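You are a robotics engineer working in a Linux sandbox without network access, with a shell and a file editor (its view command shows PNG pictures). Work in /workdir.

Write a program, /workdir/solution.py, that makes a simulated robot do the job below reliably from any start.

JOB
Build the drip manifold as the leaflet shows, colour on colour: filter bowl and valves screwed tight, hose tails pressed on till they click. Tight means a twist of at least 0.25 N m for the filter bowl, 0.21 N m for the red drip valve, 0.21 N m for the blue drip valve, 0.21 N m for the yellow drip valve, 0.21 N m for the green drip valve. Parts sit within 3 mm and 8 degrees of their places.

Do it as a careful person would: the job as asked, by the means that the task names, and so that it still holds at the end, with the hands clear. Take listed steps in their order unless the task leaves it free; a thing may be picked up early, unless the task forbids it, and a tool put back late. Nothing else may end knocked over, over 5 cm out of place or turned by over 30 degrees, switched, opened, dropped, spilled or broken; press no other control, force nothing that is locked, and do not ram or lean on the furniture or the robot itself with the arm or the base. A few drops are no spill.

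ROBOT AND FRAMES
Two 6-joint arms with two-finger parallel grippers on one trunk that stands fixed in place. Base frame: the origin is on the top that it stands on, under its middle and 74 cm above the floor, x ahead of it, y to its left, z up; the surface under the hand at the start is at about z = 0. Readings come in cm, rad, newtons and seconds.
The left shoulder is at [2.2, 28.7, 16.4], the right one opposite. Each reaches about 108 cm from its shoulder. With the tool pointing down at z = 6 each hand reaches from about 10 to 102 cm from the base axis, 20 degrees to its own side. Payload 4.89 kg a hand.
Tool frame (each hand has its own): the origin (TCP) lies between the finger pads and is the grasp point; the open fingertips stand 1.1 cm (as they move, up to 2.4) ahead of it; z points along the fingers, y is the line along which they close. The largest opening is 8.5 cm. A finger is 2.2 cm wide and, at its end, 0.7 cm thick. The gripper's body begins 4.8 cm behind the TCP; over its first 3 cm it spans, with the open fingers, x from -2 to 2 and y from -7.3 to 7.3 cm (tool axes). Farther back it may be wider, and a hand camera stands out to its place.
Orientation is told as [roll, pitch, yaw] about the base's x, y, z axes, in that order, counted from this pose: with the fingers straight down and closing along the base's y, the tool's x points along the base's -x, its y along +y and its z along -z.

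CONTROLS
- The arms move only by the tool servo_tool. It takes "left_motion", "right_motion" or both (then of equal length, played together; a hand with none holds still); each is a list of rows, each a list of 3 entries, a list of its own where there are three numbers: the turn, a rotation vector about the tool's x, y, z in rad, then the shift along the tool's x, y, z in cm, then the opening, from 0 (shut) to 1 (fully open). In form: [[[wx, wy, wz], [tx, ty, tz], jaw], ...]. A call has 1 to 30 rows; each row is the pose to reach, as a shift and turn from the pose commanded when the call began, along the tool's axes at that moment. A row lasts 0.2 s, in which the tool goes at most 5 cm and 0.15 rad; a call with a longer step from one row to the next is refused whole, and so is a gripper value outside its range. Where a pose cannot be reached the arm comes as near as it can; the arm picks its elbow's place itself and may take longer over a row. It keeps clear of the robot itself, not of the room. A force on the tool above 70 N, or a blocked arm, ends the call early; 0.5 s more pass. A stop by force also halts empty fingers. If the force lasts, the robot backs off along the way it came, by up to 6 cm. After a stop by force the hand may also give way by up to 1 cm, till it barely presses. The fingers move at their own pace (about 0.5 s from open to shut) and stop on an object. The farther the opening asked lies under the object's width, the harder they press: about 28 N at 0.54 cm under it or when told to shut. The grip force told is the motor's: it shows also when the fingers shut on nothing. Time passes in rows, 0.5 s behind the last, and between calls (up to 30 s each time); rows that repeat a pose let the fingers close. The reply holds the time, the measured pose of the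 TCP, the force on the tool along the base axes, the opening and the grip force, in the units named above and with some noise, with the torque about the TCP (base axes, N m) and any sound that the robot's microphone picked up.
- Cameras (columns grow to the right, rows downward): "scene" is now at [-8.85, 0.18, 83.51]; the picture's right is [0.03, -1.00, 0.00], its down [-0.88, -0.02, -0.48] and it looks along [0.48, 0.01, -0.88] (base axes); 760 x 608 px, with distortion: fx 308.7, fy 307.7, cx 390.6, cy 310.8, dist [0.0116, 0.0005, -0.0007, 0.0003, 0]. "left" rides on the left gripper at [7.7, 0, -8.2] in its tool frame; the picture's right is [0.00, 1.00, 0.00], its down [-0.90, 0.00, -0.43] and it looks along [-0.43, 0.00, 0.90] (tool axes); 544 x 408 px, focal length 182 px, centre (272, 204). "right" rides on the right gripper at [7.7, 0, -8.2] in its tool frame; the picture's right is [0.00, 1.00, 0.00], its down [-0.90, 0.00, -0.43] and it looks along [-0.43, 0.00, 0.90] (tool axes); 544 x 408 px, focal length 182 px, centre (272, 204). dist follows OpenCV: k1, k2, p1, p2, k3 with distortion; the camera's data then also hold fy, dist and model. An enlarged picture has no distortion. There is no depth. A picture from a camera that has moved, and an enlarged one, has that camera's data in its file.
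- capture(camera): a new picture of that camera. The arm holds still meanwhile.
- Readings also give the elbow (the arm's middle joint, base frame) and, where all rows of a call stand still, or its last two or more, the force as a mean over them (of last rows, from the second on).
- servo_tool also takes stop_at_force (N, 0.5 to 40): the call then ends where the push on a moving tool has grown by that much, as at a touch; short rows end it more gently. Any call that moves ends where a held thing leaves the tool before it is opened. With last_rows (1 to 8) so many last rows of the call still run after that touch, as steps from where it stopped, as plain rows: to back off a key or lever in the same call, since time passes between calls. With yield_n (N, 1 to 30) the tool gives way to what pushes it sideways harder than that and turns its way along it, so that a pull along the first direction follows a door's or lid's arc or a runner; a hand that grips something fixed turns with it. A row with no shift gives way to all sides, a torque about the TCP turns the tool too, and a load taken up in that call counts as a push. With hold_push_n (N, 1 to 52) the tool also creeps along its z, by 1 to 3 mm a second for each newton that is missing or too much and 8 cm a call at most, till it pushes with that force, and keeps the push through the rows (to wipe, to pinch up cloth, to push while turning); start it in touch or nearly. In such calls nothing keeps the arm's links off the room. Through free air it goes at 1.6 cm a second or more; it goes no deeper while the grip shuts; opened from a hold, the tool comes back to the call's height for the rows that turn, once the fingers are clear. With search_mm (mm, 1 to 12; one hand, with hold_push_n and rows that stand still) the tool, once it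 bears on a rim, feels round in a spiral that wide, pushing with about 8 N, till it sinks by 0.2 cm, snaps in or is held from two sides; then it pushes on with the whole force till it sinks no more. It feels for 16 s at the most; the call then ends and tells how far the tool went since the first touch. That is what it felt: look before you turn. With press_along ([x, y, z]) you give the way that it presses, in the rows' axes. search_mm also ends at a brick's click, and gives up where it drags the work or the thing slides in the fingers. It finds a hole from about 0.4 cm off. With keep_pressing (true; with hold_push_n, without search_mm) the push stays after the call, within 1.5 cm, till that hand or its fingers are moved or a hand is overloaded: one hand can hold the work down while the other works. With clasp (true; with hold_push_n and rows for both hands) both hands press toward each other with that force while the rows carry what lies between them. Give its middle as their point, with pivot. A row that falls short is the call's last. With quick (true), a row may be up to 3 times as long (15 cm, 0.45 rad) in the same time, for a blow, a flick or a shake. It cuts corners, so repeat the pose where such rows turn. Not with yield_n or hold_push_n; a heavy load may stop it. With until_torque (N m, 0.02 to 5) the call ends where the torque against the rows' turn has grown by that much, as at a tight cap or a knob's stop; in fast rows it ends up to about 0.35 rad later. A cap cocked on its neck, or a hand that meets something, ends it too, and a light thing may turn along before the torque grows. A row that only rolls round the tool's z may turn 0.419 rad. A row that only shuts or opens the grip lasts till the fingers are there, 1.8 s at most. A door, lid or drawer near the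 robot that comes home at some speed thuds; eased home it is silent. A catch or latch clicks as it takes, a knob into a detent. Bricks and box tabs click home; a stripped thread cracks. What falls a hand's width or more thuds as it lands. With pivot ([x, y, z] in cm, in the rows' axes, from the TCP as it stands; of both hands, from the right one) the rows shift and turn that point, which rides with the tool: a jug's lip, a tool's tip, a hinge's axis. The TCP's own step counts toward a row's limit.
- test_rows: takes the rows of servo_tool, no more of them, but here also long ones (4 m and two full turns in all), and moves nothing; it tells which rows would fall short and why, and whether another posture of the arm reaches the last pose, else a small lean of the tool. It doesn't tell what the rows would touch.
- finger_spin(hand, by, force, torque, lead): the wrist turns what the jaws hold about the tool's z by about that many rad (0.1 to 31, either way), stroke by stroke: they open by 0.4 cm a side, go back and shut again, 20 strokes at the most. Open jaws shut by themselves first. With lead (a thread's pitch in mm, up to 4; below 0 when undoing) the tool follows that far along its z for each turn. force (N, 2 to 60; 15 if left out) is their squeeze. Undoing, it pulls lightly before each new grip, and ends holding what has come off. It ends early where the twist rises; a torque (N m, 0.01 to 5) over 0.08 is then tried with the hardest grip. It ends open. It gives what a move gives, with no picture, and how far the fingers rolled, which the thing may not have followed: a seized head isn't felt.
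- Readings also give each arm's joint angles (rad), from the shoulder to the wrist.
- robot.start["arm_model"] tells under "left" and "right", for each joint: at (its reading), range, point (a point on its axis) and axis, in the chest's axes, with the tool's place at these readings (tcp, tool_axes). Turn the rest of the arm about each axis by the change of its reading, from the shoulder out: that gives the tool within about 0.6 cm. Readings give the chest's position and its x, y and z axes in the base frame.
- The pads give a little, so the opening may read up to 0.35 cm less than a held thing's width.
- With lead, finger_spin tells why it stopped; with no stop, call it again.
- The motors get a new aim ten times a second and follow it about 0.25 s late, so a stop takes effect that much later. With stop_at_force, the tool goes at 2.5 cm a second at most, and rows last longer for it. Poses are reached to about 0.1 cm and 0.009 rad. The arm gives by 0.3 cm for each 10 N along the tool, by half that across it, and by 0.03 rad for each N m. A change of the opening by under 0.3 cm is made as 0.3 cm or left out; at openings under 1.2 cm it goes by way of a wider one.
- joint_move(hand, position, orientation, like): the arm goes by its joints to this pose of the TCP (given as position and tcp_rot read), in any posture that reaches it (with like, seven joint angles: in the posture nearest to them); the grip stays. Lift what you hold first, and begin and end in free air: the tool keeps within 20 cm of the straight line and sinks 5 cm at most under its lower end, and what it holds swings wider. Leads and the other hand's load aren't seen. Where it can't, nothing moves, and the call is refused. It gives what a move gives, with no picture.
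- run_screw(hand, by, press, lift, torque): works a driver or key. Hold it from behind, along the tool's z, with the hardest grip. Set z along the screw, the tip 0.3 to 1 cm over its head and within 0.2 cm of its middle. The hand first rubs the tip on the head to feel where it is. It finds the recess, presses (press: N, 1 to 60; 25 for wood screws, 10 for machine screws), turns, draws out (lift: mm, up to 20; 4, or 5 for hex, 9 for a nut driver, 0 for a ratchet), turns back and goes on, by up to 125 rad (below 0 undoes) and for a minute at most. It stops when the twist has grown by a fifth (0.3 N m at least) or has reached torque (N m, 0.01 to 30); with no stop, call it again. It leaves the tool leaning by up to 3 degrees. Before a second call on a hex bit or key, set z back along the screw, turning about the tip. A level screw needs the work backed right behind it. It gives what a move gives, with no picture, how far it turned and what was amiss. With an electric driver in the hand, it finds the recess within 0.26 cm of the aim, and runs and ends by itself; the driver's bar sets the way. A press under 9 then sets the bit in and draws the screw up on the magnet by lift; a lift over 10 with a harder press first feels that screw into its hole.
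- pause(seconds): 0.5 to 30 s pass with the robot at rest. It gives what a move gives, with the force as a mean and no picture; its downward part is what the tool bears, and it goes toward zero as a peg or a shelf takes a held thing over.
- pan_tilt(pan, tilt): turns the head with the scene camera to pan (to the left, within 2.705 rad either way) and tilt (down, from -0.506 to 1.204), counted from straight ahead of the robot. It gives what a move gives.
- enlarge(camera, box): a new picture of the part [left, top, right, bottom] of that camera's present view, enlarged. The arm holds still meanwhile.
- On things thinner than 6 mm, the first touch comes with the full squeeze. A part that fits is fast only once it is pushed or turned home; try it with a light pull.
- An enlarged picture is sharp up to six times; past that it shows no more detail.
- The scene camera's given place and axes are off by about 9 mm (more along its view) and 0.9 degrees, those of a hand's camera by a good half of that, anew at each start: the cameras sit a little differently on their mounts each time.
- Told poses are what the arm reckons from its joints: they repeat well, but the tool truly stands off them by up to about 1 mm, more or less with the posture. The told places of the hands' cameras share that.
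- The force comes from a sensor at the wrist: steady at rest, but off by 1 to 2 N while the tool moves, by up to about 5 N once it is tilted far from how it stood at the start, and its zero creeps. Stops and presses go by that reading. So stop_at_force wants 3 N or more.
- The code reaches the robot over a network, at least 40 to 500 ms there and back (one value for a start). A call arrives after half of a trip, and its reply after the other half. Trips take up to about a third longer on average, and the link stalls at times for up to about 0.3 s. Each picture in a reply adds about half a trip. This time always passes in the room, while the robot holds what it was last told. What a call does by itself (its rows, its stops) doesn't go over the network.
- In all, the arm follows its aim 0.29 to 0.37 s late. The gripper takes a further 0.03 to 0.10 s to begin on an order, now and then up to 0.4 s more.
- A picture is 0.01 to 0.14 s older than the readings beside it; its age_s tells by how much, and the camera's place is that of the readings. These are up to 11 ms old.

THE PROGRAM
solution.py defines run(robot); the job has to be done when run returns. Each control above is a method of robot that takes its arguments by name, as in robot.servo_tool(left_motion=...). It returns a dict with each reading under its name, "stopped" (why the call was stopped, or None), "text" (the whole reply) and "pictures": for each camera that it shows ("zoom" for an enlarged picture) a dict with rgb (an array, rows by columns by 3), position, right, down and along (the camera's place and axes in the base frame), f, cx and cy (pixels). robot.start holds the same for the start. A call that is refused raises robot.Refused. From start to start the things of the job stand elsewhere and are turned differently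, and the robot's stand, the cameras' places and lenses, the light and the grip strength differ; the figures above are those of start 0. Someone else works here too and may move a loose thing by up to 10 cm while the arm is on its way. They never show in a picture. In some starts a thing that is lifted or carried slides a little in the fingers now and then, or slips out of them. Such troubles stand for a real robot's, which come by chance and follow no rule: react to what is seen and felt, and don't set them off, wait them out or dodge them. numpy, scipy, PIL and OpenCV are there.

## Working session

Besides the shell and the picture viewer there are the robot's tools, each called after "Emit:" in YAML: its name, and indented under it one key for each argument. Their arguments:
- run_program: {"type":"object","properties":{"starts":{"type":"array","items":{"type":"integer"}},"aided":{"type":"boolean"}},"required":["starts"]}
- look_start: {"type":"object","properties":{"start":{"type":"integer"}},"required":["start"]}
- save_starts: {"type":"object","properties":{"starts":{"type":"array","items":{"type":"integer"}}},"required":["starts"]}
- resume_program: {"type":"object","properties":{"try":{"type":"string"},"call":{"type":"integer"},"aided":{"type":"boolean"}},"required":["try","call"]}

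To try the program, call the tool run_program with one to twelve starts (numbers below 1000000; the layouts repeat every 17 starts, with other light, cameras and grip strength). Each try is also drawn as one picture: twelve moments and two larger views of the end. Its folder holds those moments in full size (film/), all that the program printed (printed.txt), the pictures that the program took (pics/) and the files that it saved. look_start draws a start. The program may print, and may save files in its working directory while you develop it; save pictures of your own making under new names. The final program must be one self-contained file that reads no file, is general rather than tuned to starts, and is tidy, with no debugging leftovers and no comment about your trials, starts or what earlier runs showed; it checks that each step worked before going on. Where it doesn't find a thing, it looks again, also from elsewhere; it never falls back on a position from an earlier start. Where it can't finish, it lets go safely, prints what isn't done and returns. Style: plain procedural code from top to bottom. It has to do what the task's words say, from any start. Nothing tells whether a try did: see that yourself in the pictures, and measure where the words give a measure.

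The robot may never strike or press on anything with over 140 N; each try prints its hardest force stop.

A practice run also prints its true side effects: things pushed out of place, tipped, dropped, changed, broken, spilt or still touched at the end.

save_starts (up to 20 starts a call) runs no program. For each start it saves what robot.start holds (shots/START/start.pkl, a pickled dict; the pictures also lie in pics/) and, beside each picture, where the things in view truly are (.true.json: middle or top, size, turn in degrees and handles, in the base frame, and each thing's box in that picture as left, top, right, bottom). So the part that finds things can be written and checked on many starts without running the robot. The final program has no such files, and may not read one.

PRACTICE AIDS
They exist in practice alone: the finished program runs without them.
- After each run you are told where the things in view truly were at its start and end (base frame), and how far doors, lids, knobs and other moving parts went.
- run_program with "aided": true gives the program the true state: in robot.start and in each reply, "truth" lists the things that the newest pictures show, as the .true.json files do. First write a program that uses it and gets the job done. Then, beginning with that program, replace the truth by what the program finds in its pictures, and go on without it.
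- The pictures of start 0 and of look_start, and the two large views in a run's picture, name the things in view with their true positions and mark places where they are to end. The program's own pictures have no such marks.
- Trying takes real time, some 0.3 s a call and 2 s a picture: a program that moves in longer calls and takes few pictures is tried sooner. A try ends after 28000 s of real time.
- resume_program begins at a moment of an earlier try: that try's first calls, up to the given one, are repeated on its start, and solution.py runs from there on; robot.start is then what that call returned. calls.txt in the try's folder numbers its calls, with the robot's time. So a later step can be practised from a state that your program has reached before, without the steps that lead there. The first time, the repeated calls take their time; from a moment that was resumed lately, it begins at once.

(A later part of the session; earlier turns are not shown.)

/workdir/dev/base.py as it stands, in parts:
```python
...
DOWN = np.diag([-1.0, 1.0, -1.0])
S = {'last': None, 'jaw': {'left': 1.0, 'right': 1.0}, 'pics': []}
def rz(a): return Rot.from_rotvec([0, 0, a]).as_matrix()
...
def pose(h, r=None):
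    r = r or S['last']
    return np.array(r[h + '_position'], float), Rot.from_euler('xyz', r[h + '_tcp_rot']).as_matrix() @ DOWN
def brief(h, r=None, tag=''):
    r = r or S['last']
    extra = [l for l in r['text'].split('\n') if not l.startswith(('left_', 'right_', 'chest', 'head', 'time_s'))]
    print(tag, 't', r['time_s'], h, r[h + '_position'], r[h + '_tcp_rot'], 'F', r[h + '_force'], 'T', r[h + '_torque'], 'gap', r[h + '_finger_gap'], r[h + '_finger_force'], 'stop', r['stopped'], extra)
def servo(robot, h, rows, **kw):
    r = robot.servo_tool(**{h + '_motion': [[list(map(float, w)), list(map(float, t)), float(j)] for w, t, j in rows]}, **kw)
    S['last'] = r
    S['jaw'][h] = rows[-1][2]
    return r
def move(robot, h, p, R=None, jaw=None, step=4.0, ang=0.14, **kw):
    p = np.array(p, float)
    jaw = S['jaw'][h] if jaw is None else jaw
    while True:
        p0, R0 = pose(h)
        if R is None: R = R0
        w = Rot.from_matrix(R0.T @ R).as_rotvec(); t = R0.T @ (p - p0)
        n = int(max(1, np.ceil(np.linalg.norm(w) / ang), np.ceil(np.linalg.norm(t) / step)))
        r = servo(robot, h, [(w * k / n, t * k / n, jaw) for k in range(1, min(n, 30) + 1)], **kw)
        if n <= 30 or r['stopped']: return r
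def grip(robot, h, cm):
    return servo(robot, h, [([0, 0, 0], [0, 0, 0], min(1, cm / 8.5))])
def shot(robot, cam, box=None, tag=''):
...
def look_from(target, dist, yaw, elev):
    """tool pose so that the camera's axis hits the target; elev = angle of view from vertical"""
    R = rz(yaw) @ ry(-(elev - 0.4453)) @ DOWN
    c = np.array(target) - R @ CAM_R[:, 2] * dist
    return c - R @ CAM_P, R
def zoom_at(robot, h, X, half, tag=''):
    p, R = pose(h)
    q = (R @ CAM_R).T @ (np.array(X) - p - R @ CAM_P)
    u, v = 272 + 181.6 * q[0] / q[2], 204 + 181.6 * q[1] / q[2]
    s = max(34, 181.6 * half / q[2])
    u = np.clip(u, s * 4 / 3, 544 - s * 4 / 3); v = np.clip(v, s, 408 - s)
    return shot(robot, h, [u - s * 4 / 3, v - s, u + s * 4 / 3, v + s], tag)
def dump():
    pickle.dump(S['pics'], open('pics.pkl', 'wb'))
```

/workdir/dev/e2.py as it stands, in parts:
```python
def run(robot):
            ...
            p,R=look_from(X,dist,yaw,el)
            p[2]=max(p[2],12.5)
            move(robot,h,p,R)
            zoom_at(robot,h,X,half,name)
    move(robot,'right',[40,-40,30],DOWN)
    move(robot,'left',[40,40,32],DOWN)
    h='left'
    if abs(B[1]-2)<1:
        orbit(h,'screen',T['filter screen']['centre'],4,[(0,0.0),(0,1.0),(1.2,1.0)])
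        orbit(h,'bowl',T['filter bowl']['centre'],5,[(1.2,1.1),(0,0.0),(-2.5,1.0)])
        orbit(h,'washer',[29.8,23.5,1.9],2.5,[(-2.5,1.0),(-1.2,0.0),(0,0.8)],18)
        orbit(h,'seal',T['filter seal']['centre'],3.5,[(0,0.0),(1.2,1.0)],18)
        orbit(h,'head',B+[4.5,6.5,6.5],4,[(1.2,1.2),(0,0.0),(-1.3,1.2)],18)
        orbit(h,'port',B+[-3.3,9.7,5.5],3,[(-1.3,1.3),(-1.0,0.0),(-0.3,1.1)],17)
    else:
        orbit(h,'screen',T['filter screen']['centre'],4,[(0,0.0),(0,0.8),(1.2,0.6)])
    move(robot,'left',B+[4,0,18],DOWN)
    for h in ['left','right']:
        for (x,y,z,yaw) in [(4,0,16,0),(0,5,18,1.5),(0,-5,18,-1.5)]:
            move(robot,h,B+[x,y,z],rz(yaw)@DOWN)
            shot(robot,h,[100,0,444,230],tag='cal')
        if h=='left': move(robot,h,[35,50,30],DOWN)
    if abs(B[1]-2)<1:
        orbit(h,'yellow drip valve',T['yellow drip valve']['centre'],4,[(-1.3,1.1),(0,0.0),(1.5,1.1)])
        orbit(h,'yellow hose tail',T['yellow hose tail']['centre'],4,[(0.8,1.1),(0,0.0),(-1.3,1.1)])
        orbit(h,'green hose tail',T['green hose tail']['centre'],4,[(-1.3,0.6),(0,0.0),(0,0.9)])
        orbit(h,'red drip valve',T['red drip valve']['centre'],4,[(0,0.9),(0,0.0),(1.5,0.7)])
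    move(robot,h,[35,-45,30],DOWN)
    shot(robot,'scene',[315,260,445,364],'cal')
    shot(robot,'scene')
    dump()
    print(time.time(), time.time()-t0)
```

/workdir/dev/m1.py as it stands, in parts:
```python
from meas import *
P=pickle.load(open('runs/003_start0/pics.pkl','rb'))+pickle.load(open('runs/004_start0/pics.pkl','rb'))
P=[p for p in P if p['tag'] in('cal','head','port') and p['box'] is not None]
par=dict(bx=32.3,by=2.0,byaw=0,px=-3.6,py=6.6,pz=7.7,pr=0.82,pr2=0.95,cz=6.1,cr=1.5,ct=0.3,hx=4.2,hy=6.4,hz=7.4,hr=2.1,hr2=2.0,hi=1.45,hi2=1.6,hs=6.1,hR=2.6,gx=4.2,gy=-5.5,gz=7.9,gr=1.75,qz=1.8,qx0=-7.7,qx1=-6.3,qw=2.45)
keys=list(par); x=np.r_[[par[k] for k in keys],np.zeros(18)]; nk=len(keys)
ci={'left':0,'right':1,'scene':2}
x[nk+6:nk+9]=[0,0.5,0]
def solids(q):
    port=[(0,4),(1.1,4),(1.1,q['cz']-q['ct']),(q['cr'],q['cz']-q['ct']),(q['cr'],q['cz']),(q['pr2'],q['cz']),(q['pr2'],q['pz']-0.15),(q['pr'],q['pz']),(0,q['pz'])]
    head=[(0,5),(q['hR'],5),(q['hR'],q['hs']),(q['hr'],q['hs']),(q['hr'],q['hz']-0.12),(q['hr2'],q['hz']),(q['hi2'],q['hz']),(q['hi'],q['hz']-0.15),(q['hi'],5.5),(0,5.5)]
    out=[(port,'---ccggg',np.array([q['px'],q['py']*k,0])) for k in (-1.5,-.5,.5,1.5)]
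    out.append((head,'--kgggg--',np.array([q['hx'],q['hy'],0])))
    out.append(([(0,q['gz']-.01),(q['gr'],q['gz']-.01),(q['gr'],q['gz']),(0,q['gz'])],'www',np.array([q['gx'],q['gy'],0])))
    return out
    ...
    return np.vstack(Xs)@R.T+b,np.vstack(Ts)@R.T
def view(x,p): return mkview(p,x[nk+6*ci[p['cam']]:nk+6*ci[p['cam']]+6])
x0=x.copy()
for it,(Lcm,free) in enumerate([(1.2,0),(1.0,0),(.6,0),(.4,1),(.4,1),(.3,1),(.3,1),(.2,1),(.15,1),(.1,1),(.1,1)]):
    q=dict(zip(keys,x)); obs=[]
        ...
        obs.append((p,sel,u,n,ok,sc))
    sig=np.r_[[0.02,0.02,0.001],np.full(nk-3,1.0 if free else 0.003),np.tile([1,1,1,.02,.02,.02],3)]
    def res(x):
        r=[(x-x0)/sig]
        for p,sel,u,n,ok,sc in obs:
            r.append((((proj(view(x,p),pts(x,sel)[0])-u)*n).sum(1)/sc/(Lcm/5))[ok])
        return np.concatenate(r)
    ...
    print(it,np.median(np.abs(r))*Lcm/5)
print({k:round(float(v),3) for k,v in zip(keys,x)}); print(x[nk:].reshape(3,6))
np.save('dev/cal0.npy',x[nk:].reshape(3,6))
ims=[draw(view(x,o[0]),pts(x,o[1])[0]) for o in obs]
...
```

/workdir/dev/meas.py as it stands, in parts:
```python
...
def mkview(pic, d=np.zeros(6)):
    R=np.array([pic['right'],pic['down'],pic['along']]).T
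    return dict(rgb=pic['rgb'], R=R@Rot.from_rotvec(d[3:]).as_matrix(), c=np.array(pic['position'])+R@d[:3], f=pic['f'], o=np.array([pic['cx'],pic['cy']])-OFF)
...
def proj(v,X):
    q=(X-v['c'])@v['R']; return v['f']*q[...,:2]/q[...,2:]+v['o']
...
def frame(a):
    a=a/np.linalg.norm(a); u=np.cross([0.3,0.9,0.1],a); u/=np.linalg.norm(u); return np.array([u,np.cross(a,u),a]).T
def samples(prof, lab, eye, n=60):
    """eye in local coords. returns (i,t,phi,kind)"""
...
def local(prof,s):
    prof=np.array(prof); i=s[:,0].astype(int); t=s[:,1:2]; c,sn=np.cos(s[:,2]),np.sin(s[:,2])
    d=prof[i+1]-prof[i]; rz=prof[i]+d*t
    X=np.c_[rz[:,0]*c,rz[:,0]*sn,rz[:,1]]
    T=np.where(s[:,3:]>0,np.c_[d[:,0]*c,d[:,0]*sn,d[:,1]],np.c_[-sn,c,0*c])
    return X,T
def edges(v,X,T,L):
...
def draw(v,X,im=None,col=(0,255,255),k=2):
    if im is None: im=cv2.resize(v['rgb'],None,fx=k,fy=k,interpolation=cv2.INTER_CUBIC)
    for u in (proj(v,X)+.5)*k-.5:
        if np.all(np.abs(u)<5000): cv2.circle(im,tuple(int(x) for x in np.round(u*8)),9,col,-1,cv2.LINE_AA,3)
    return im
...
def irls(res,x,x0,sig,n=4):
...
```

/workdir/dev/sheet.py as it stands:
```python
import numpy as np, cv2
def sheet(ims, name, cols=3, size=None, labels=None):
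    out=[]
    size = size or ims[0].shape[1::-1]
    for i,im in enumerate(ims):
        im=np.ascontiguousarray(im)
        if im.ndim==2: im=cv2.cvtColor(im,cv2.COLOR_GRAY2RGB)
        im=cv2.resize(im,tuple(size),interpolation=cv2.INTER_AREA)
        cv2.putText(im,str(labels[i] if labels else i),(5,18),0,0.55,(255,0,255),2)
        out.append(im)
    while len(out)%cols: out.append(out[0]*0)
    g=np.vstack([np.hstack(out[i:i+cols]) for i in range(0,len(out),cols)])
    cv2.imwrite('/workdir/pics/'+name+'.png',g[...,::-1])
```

View /workdir/pics/a.png

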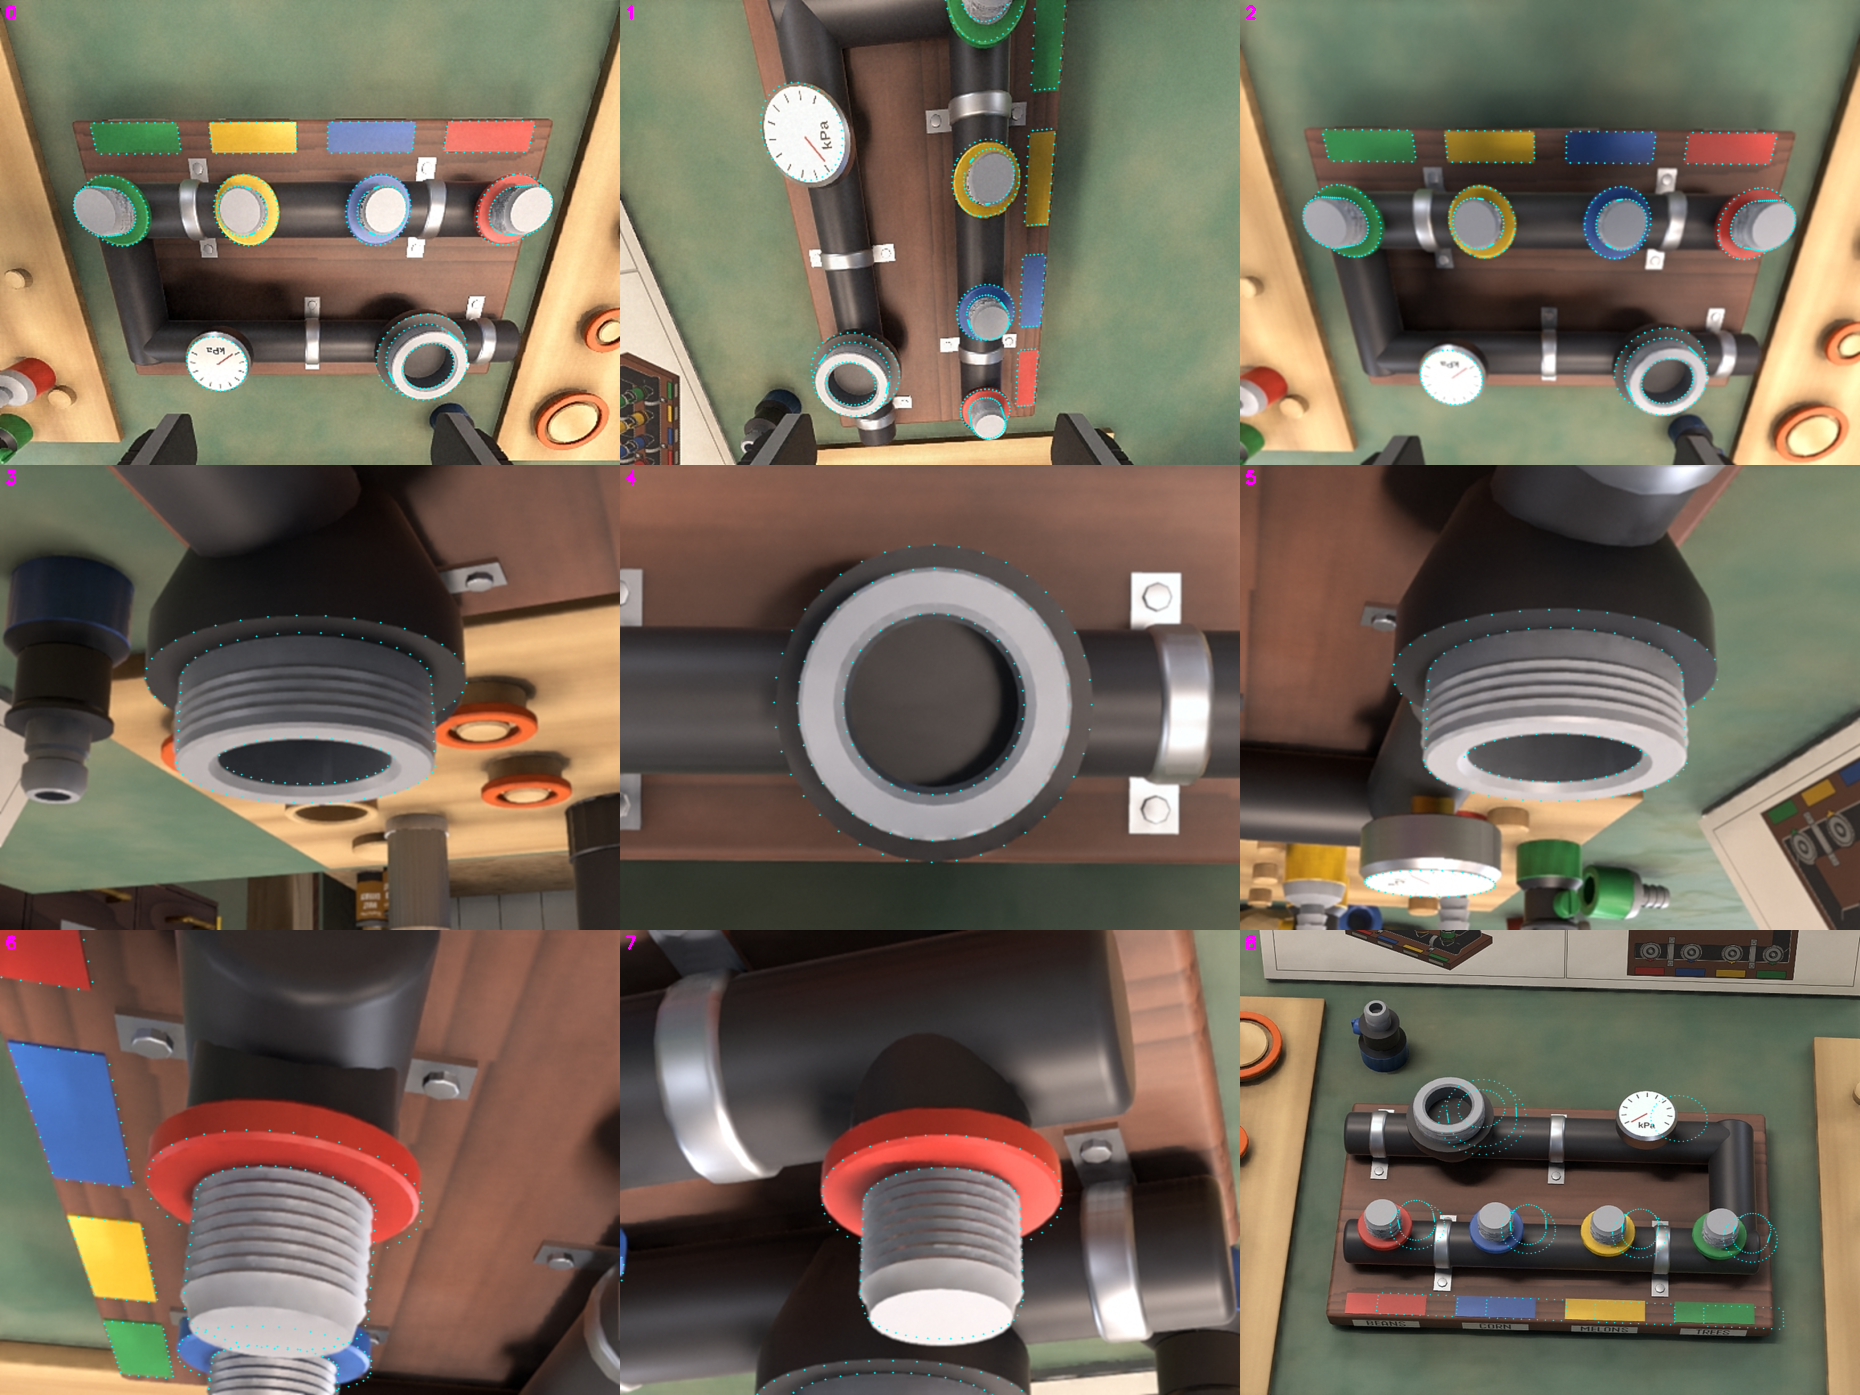

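```bash
cd /workdir && python3 - <<'EOF'
s=open('dev/m1.py').read()
import re
s=re.sub(r"par=dict.*","par=dict(bx=32.3,by=2.0,byaw=0,px=-3.35,py=6.6,pz=7.93,pr=0.88,pr2=1.05,pc=0.3,cz=6.24,cr=1.6,ct=0.4,hx=4.65,hy=6.6,hz=7.64,hr=2.1,hr2=2.05,hi=1.43,hi2=1.6,hs=6.2,hR=2.7,gx=4.65,gy=-5.5,gz=7.2,gr=1.73,qz=2.15,qx0=-7.78,qx1=-6.34,qw=2.41)",s)
s=s.replace("q['pz']-0.15","q['pz']-q['pc']")
s=s.replace("np.zeros(18)]","np.zeros(18+6*len(P))]")
s=s.replace("x[nk+6:nk+9]=[0,0.5,0]","x[nk:nk+18]=[-0.024,-0.085,0.554,-0.003,0.004,-0.005,-0.046,0.57,0.063,-0.006,-0.005,-0.001,0.9,-0.5,-0.9,-0.003,0.01,-0.02]\nfor i,p in enumerate(P): p['i']=i")
s=s.replace("return mkview(p,x[nk+6*ci[p['cam']]:nk+6*ci[p['cam']]+6])","return mkview(p,x[nk+6*ci[p['cam']]:nk+6*ci[p['cam']]+6]+x[nk+18+6*p['i']:nk+24+6*p['i']])")
s=s.replace("np.tile([1,1,1,.02,.02,.02],3)]","np.tile([1,1,1,.02,.02,.02],3),np.tile([.05,.05,.05,.001,.001,.001],len(P))]")
s=s.replace("[(1.2,0),(1.0,0),(.6,0),(.4,1),(.4,1),(.3,1),(.3,1),(.2,1),(.15,1),(.1,1),(.1,1)]","[(.6,0),(.4,0),(.3,0),(.2,0),(.2,1),(.15,1),(.1,1),(.08,1)]")
s=s.replace("x[nk:].reshape(3,6))\nnp.save","x[nk:].reshape(-1,6)*[1,1,1,100,100,100])\nnp.save").replace("x[nk:].reshape(3,6)","x[nk:nk+18].reshape(3,6)").replace("r=[(x-x0)/sig]","r=[]").replace("sig,2)","sig,1)")
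open('dev/m1.py','w').write(s)
EOF
time python3 dev/m1.py
cat > dev/m2.py <<'EOF'
from meas import *
P=pickle.load(open('runs/004_start0/pics.pkl','rb'))
cal=np.load('dev/cal0.npy'); ci={'left':0,'right':1,'scene':2}
import json
TR={t['name']:t for t in json.load(open('shots/0/pics/000_scene.true.json'))['things']}
M={'screen':([(1.05,2.8),(1.05,0),(1.3,0),(1.4,.1),(1.4,.65),(1.3,.65),(1.3,4.95),(1.4,4.95),(1.4,5.5),(1.3,5.6),(1.05,5.6),(1.05,2.8)],'kwwwwmwwwwk',[('screen','filter screen')]),
'bowl':([(0,0),(2.65,0),(2.75,.1),(2.75,2.2),(2.55,2.3),(2.55,5.7),(2.35,6.3),(1.4,6.7),(0,6.8)],'kkkkkkkk',[('bowl','filter bowl')]),
'washer':([(1.15,.2),(1.15,0),(1.65,0),(1.65,.35),(1.15,.35),(1.15,.2)],'ooooo',[('washer','valve washer')]),
'seal':([(2.25,.2),(2.25,0),(2.8,0),(2.8,.35),(2.25,.35),(2.25,.2)],'ooooo',[('seal','filter seal')]),
'valve':([(1.1,1),(1.1,0),(1.5,0),(1.6,.1),(1.6,1.7),(1.55,1.8),(1.15,2.2),(1.15,3.8),(1.35,3.95),(1.35,4.1),(.8,4.1),(.8,5.5),(.6,5.8),(.42,5.8),(.42,5)],'ccccckkkkgggk'+'k',[('yellow drip valve',)*2,('red drip valve',)*2]),
'tail':([(.85,1),(.85,0),(1.35,0),(1.45,.1),(1.45,2.2),(1.35,2.75),(.52,3.1),(.52,3.5),(.65,3.5),(.52,4.0),(.65,4.0),(.52,4.5),(.65,4.5),(.5,5),(.36,5),(.36,4)],'ccccggggggggggk',[('yellow hose tail',)*2,('green hose tail',)*2])}
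M['valve']=(M['valve'][0],'ccccckkkkkgggk',M['valve'][2])
ims=[]
for name,(prof,lab,inst) in M.items():
    prof=np.array(prof,float); n=prof.size; H=prof[:,1].max()
    x=list(prof.ravel()); vs=[]
    for k,(tag,tn) in enumerate(inst):
        t=TR[tn]; a=np.array([0,0,1.])
        if tn=='red drip valve': a=np.array([.97,.2,-.12])
        if tn=='green hose tail': a=np.array([.99,-.13,0])
        x+=list(np.array(t['centre'])-a*H/2)+list(a)
        vs+=[(k,p) for p in P if p['tag']==tag]
    m=len(x); x=np.r_[x,np.zeros(3*len(vs))]; x0=x.copy()
    def view(x,j): v=mkview(vs[j][1],cal[ci[vs[j][1]['cam']]]); v['c']=v['c']+x[m+3*j:m+3*j+3]; return v
    def pts(x,k,s):
        X,T=local(x[:n].reshape(-1,2),s); F=frame(x[n+6*k+3:n+6*k+6]); return X@F.T+x[n+6*k:n+6*k+3],T@F.T
    for Lcm,free in [(.4,0),(.3,0),(.25,0),(.25,1),(.2,1),(.15,1),(.1,1),(.08,1)]:
        obs=[]
        for j,(k,p) in enumerate(vs):
            v=view(x,j); e=(v['c']-x[n+6*k:n+6*k+3])@frame(x[n+6*k+3:n+6*k+6]); s=samples(x[:n].reshape(-1,2),lab,e)
            sc=v['f']/np.linalg.norm(e); obs.append((k,s,*edges(v,*pts(x,k,s),max(2,round(Lcm*sc))),sc))
        sp=np.full(prof.shape,.03 if free else .001); sp[prof[:,1]==0,1]=1e-4; sp[prof[:,0]==0,0]=1e-5
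        sig=np.r_[sp.ravel(),np.tile([.1,.1,.1,.05,.05,.05],len(inst)),np.full(3*len(vs),.04)]
        def res(x): return np.concatenate([(((proj(view(x,j),pts(x,k,s)[0])-u)*nn).sum(1)/sc/(Lcm/4))[ok] for j,(k,s,u,nn,ok,sc) in enumerate(obs)])
        x,r=irls(res,x,x0,sig,1)
    print(name,np.median(abs(r))*Lcm/4,[tuple(np.round(p,2).tolist()) for p in x[:n].reshape(-1,2)],x[n:m])
    ims+=[draw(view(x,j),pts(x,o[0],o[1])[0]) for j,o in enumerate(obs)]
sheet(ims[1:2]+ims[2:6]+ims[7:9]+ims[10:],'a',5,(380,285))
EOF
python3 dev/m2.py
```

```text
0 0.024942244788230643
1 0.021241547516590735
2 0.01986291772128381
3 0.01802780895523121
4 0.015505647155403573
5 0.013584920789626398
6 0.012982588543983061
7 0.012520359815186849
{'bx': 32.3, 'by': 2.038, 'byaw': -0.001, 'px': -3.386, 'py': 6.603, 'pz': 7.859, 'pr': 0.919, 'pr2': 1.051, 'pc': 0.366, 'cz': 6.242, 'cr': 1.59, 'ct': 0.541, 'hx': 4.61, 'hy': 6.599, 'hz': 7.643, 'hr': 2.104, 'hr2': 2.11, 'hi': 1.425, 'hi2': 1.541, 'hs': 6.159, 'hR': 2.693, 'gx': 4.608, 'gy': -5.503, 'gz': 7.23, 'gr': 1.72, 'qz': 2.12, 'qx0': -7.807, 'qx1': -6.375, 'qw': 2.415}
[[ 0.01  -0.136  0.548 -0.552  0.171 -0.477]
 [-0.114  0.555  0.032 -0.534 -0.229  0.174]
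 [ 0.143 -0.488 -0.664 -0.265  2.019 -0.696]
 [-0.046  0.032  0.015 -0.009  0.008  0.01 ]
 [-0.059 -0.041 -0.047  0.084 -0.013  0.023]
 [ 0.07   0.012  0.032 -0.065 -0.04  -0.034]
 [ 0.091 -0.025 -0.006 -0.063  0.043  0.019]
 [-0.054  0.026  0.018 -0.01  -0.001 -0.02 ]
 [-0.002 -0.029 -0.017 -0.023 -0.023 -0.048]
 [ 0.059  0.013  0.     0.065 -0.067 -0.063]
 [-0.039  0.017 -0.008 -0.064  0.026  0.028]
 [-0.045  0.045  0.008 -0.01   0.142  0.122]
 [ 0.022 -0.048 -0.011  0.007 -0.061 -0.024]
 [ 0.024 -0.027  0.038  0.016  0.02   0.009]
 [-0.04   0.004  0.067  0.011 -0.01   0.   ]
 [-0.007  0.008  0.016 -0.058  0.041 -0.011]
 [ 0.012  0.022 -0.034  0.101  0.09   0.07 ]
 [-0.017  0.002  0.011 -0.011 -0.038 -0.026]
 [ 0.018  0.002 -0.002 -0.01  -0.068  0.001]
 [ 0.008 -0.019 -0.027 -0.02  -0.054 -0.042]
 [ 0.071  0.019 -0.009  0.07  -0.059 -0.046]
 [-0.065 -0.009 -0.034 -0.074  0.061  0.03 ]
 [-0.029  0.024  0.009  0.06  -0.054 -0.015]
 [-0.046 -0.046 -0.04   0.1    0.045  0.017]
 [ 0.073  0.018  0.019 -0.096  0.011  0.002]
 [-0.002  0.     0.001  0.     0.003  0.003]]
screen 0.0024643531086880562 [(1.05, 2.8), (1.03, -0.0), (1.3, 0.0), (1.4, 0.11), (1.33, 0.64), (1.32, 0.65), (1.32, 4.95), (1.4, 4.91), (1.4, 5.51), (1.3, 5.62), (1.04, 5.61), (1.05, 2.8)] [42.738 37.336  0.857 -0.     0.001  1.   ]
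bowl 0.006204993274884361 [(0.0, 0.0), (2.65, 0.0), (2.73, 0.01), (2.71, 2.16), (2.58, 2.3), (2.56, 5.67), (2.42, 6.32), (1.51, 6.83), (0.0, 6.8)] [33.644 38.429  0.909  0.001  0.001  1.   ]
washer 0.00786922773939136 [(1.15, 0.2), (1.12, -0.0), (1.55, 0.0), (1.64, 0.3), (1.09, 0.39), (1.15, 0.2)] [29.795 23.534  1.704 -0.041 -0.019  0.998]
seal 0.012517104662903336 [(2.25, 0.2), (2.24, -0.0), (2.78, 0.0), (2.76, 0.34), (2.23, 0.34), (2.25, 0.2)] [44.853 23.581  1.741  0.021  0.048  0.997]
valve 0.0029662860726875906 [(1.1, 1.0), (1.16, 0.0), (1.53, -0.0), (1.6, 0.07), (1.6, 1.72), (1.59, 1.8), (1.2, 2.22), (1.19, 3.77), (1.34, 3.84), (1.35, 4.01), (0.8, 4.01), (0.8, 5.56), (0.65, 5.81), (0.44, 5.81), (0.42, 5.0)] [ 35.763 -33.804   0.868  -0.002   0.      1.     49.856 -48.06    1.751   0.962   0.234  -0.119]
tail 0.010945490603141858 [(0.85, 1.0), (0.85, -0.0), (1.42, 0.0), (1.43, 0.1), (1.44, 2.15), (1.29, 2.77), (0.55, 3.17), (0.55, 3.5), (0.6, 3.52), (0.58, 4.01), (0.59, 4.03), (0.57, 4.53), (0.58, 4.5), (0.55, 4.96), (0.39, 4.98), (0.36, 4.0)] [ 35.061 -25.592   0.845  -0.002   0.003   1.     50.317 -31.249   1.462   0.986  -0.155  -0.007]
real	0m14.879s
user	0m16.340s
sys	0m0.172s
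```

View /workdir/pics/a.png

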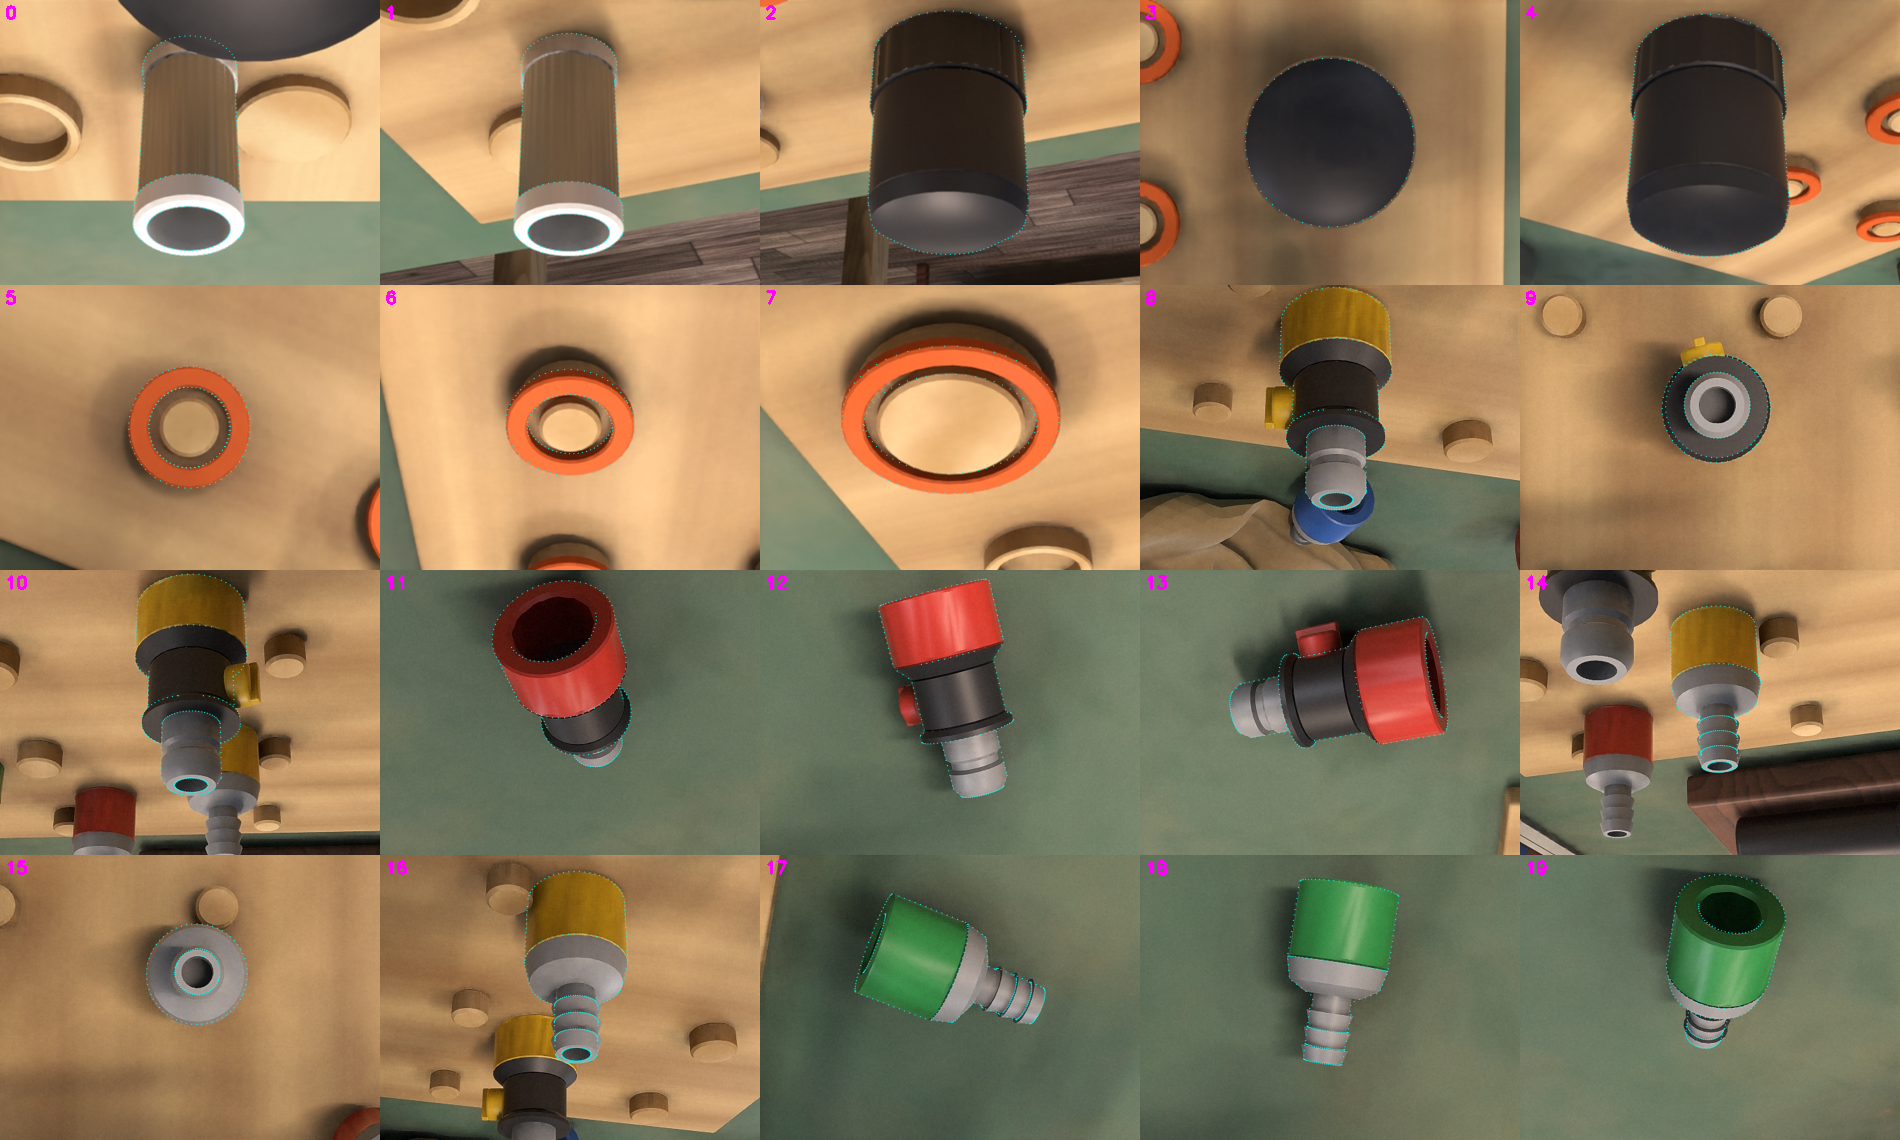

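```bash
cd /workdir && cat >> dev/base.py <<'EOF'
def tip(g): return 1.1+5.7*(np.sqrt(1-((g/2-0.5)/5.7)**2)-0.753)
def fine(robot,h,p,R=None,jaw=None):
    move(robot,h,p,R,jaw); S['last']=robot.pause(seconds=0.5); return move(robot,h,p,R,jaw)
def spot(robot,h,X,yaw,el=1.25,dist=26):
    p,R=look_from(X,dist,yaw,el); move(robot,h,p,R); brief(h,tag='spot')
EOF
cat > dev/e3.py <<'EOF'
def run(robot):
    S['last'] = robot.start
    T={t['name']:t for t in robot.start['truth']}
    B=np.array([32.3,2.03,0]); HEAD=B+[4.6,6.6,7.65]
    def tr(n):
        print('   truth',[(t['centre'],t['yaw'],t['tilt'],t['size']) for t in S['pics'][-1]['truth'] if t['name'] in (n,'manifold board')])
    try:
        move(robot,'right',[36,-25,28],DOWN)
        h='left'
        move(robot,h,[35,12,25],DOWN)
        spot(robot,'right',HEAD+[0,0,4],1.5,1.3,30)
        move(robot,h,HEAD+[0,0,8],rz(1.5)@DOWN)
        for g in (8.5,5.6,4.0,0):
            grip(robot,h,g); zoom_at(robot,'right',HEAD+[0,0,14],10,'grip')
        move(robot,h,HEAD+[0,0,8],DOWN); zoom_at(robot,'right',HEAD+[0,0,16],13,'grip')
        move(robot,h,[23,32,16],DOWN)
        for g in (0,3.2,5.5,8.5):
            move(robot,h,[23,32,4.2],DOWN,g/8.5)
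            move(robot,h,[23,32,1.4],DOWN,step=0.1,stop_at_force=4); brief(h,tag=f'touch {g} {tip(g):.2f}')
            S['last']=robot.pause(seconds=0.5); brief(h)
        move(robot,h,[23,32,18],DOWN)
        # screen
        X=np.array([42.72,37.33,0.88])
        move(robot,h,X+[0,0,17],DOWN,4.5/8.5); fine(robot,h,X+[0,0,5.6],DOWN); brief(h,tag='at screen')
        grip(robot,h,2.3); brief(h,tag='grip')
        move(robot,h,X+[0,0,17],DOWN); shot(robot,h,[212,175,332,295],'inhand')
        move(robot,h,HEAD+[0,0,10],DOWN); fine(robot,h,HEAD+[0,0,6.1],DOWN); brief(h,tag='over'); zoom_at(robot,'right',HEAD+[0,0,2],5); tr('filter screen')
        move(robot,h,HEAD+[0,0,3.2],DOWN,step=0.15,stop_at_force=5); brief(h,tag='in'); zoom_at(robot,'right',HEAD+[0,0,2],5); tr('filter screen')
        grip(robot,h,4.5); move(robot,h,HEAD+[0,0,11],DOWN); zoom_at(robot,'right',HEAD+[0,0,2],5); tr('filter screen')
        # seal
        X=np.array([44.83,23.53,1.7])
        move(robot,h,X+[0,0,15],DOWN,6.6/8.5); fine(robot,h,X+[0,0,tip(5.6)-0.2],DOWN); brief(h,tag='at seal')
        for g in (5.8,5.45):
            grip(robot,h,g); brief(h,tag=f'grip {g}')
        move(robot,h,X+[0,0,15],DOWN); shot(robot,h,[212,185,332,275],'inhand'); tr('filter seal'); brief(h)
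        fine(robot,h,HEAD+[0,0,9],DOWN); fine(robot,h,HEAD+[0,0,2.5],DOWN); zoom_at(robot,'right',HEAD+[0,0,2],5); shot(robot,h,[212,185,332,275],'inhand'); tr('filter seal')
        move(robot,h,HEAD+[0,0,0.7],DOWN,step=0.1,stop_at_force=4); brief(h,tag='in'); zoom_at(robot,'right',HEAD+[0,0,2],5); tr('filter seal')
        grip(robot,h,6.6); move(robot,h,HEAD+[0,0,13],DOWN); zoom_at(robot,'right',HEAD+[0,0,2],5); tr('filter seal')
        # bowl
        X=np.array([33.63,38.42,0.88])
        move(robot,h,X+[0,0,18],DOWN,7/8.5); fine(robot,h,X+[0,0,5.0],DOWN); grip(robot,h,4.6); brief(h,tag='bowl')
        move(robot,h,X+[0,0,19],DOWN); shot(robot,h,[182,175,362,310],'inhand')
        fine(robot,h,HEAD+[0,0,12],DOWN); fine(robot,h,HEAD+[0,0,5.5],DOWN); zoom_at(robot,'right',HEAD+[0,0,2],5); tr('filter bowl')
        move(robot,h,HEAD+[0,0,3.5],DOWN,step=0.1,stop_at_force=5); brief(h,tag='in'); zoom_at(robot,'right',HEAD+[0,0,2],5); tr('filter bowl')
        for k in range(8):
            S['last']=robot.finger_spin(hand=h,by=3.14,force=20,torque=0.32,lead=2); brief(h,tag='spin'); zoom_at(robot,'right',HEAD+[0,0,2],5); tr('filter bowl')
            if S['last']['stopped']: break
    finally:
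        dump()
EOF
cat dev/base.py dev/e3.py > solution.py
```

```text
(no output)
```

Emit:
run_program:
  starts: [0]
  aided: true

```text
start 0: the program did not end by itself; ended at 24475 s after 16970 calls; force stops 0; side effects: none; picture: runs/005_start0/film.png
truly, at the start (base frame, cm): manifold board middle [32.3, 2.0, 4.0], turned -90.0 degrees; filter seal middle [44.8, 23.5, 1.9], turned -90.0 degrees; filter screen middle [42.7, 37.3, 3.7], turned 103.0 degrees; valve washer middle [36.8, 31.0, 1.9], turned -90.0 degrees; valve washer middle [36.8, 23.5, 1.9], turned -90.0 degrees; valve washer middle [29.8, 31.0, 1.9], turned -90.0 degrees; valve washer middle [29.8, 23.5, 1.9], turned -90.0 degrees; filter bowl middle [33.6, 38.4, 4.3], turned -16.0 degrees; red drip valve middle [52.6, -47.5, 1.4], turned 114.0 degrees; red hose tail middle [40.7, -20.1, 3.4], turned 106.0 degrees; blue drip valve middle [45.6, 14.1, 2.9], turned 167.0 degrees; blue hose tail middle [38.8, -46.7, 1.5], turned -9.0 degrees; yellow drip valve middle [35.7, -33.9, 3.8], turned -76.0 degrees; yellow hose tail middle [35.1, -25.7, 3.4], turned 65.0 degrees; green drip valve middle [46.0, -24.0, 3.8], turned 160.0 degrees; green hose tail middle [52.8, -31.7, 1.4], turned -99.0 degrees
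truly, at the end (base frame, cm): manifold board middle [32.3, 2.0, 4.0], turned -90.0 degrees; filter seal middle [44.8, 23.5, 1.9], turned -90.0 degrees; filter screen middle [42.7, 37.3, 3.7], turned 103.0 degrees; valve washer middle [36.8, 31.0, 1.9], turned -90.0 degrees; valve washer middle [36.8, 23.5, 1.9], turned -90.0 degrees; valve washer middle [29.8, 31.0, 1.9], turned -90.0 degrees; valve washer middle [29.8, 23.5, 1.9], turned -90.0 degrees; filter bowl middle [33.6, 38.4, 4.3], turned -16.0 degrees; red hose tail middle [40.7, -20.1, 3.4], turned 106.0 degrees; blue drip valve middle [45.6, 14.1, 2.9], turned 167.0 degrees; yellow drip valve middle [35.7, -33.9, 3.8], turned -76.0 degrees; yellow hose tail middle [35.1, -25.7, 3.4], turned 65.0 degrees; green drip valve middle [46.0, -24.0, 3.8], turned 160.0 degrees; green hose tail middle [52.8, -31.7, 1.4], turned -99.0 degrees; filter parts board middle [33.3, 32.0, 1.1], turned -90.0 degrees; valve parts board middle [30.9, -28.4, 0.9], turned -91.0 degrees
spot t 7.0 right [35.64, -9.11, 20.14] [-0.007, -0.857, 1.506] F [1.7, 2.3, 5.0] T [-0.69, 0.23, 0.14] gap 8.51 0.0 stop None ["right joints allow a turn about the tool's z of: [4.363, -1.571]"]
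```

```bash
cd /workdir; head -12 runs/005_start0/calls.txt; tail -3 runs/005_start0/calls.txt; cat runs/005_start0/printed.txt | head; du -sh runs/005_start0
```

```text
1 1.6 s servo_tool
2 3.6 s servo_tool
3 7.0 s servo_tool
4 10.1 s servo_tool
5 11.1 s servo_tool
6 11.3 s enlarge
7 12.7 s servo_tool
8 12.9 s enlarge
9 14.3 s servo_tool
10 14.5 s enlarge
11 16.0 s servo_tool
12 16.3 s enlarge
16968 24472.1 s servo_tool
16969 24473.6 s servo_tool
16970 24475.0 s servo_tool
spot t 7.0 right [35.64, -9.11, 20.14] [-0.007, -0.857, 1.506] F [1.7, 2.3, 5.0] T [-0.69, 0.23, 0.14] gap 8.51 0.0 stop None ["right joints allow a turn about the tool's z of: [4.363, -1.571]"]
8.2M	runs/005_start0
```

View /workdir/runs/005_start0/film.png

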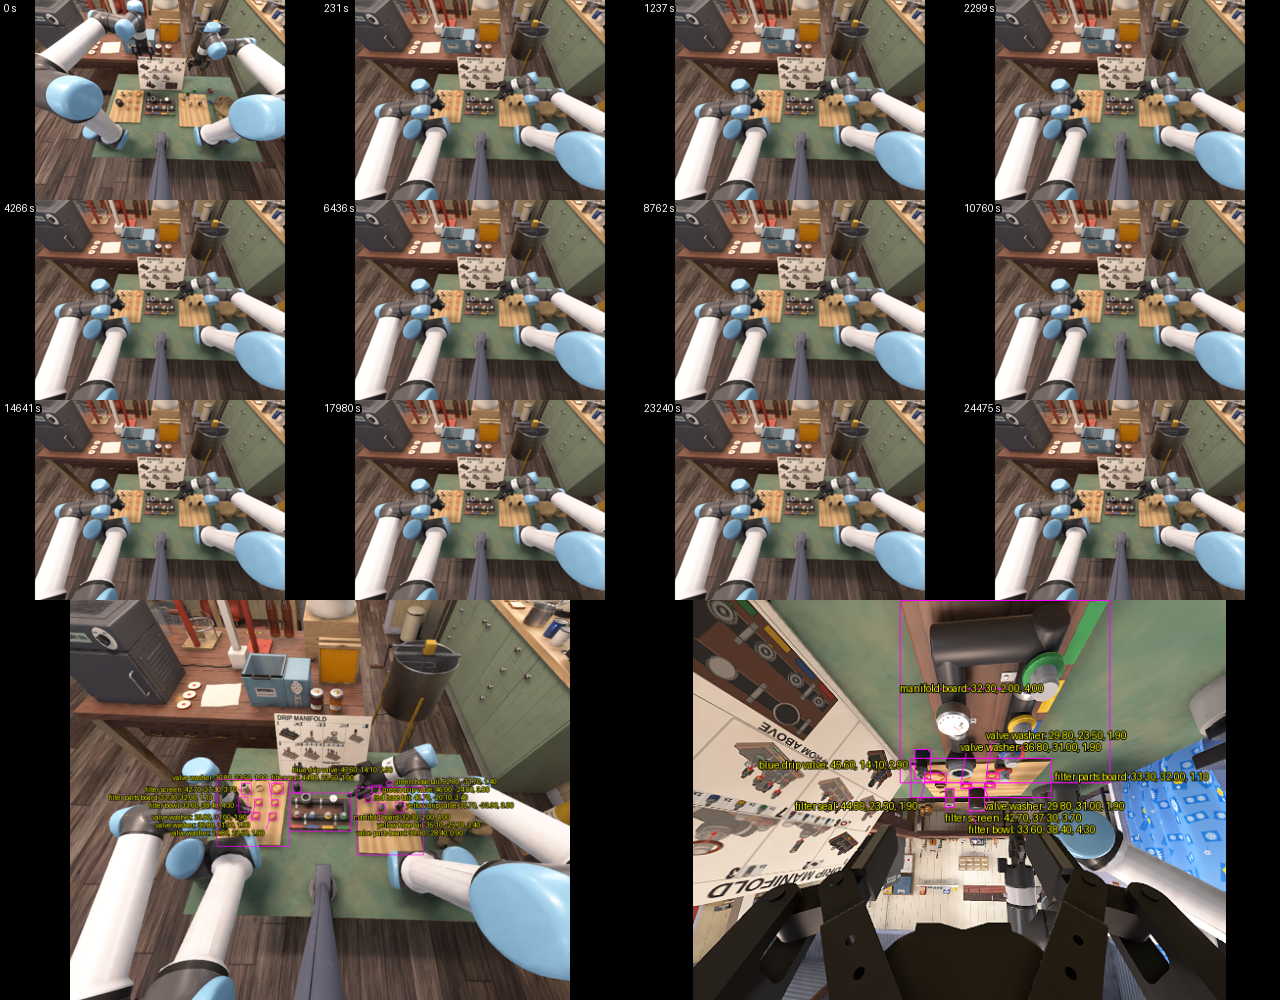

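```bash
cd /workdir
python3 - <<'EOF'
s=open('dev/base.py').read()
s=s.replace("    while True:\n","    for _ in range(3):\n").replace("        if n <= 30 or r['stopped']: return r\n","        if n <= 30 or r['stopped'] or 'out of reach' in r['text']: break\n    return r\n")
s=s.replace("def servo(robot, h, rows, **kw):\n","T0=time.time(); LIMIT=[420,300]\ndef servo(robot, h, rows, **kw):\n    LIMIT[1]-=1\n    if time.time()-T0>LIMIT[0] or LIMIT[1]<0: raise SystemError('watchdog')\n")
open('dev/base.py','w').write(s)
s=open('dev/e3.py').read()
a=s.index("        move(robot,h,HEAD+[0,0,8],rz(1.5)"); b=s.index("        move(robot,h,[23,32,16],DOWN)")
s=s[:a]+"""        for tgt in ([23,32,3],[25,42,3],[27,42,3],[29,42,3],[24,42,12],[20,20,3],[17,5,3],[14,0,3]):
            p0,R0=pose(h); print(tgt,robot.test_rows(left_motion=[[[0,0,0],list(map(float,R0.T@(tgt-p0))),1.0]]))
"""+s[b:].replace("[23,32,","[23,24,")
s=s.replace("1.0]]))","1.0]])['text'])")
open('dev/e3.py','w').write(s)
EOF
grep -n "while" dev/base.py dev/e3.py; cat dev/base.py dev/e3.py > solution.py; python3 -c "import solution"; python3 -c "
import sys; sys.path.insert(0,'dev')
from sheet import *
import glob
sheet([cv2.imread(f)[::-1,::-1,::-1] for f in sorted(glob.glob('runs/005_start0/pics/*zoom.png'))],'a',3)"
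```

```text
(no output)
```

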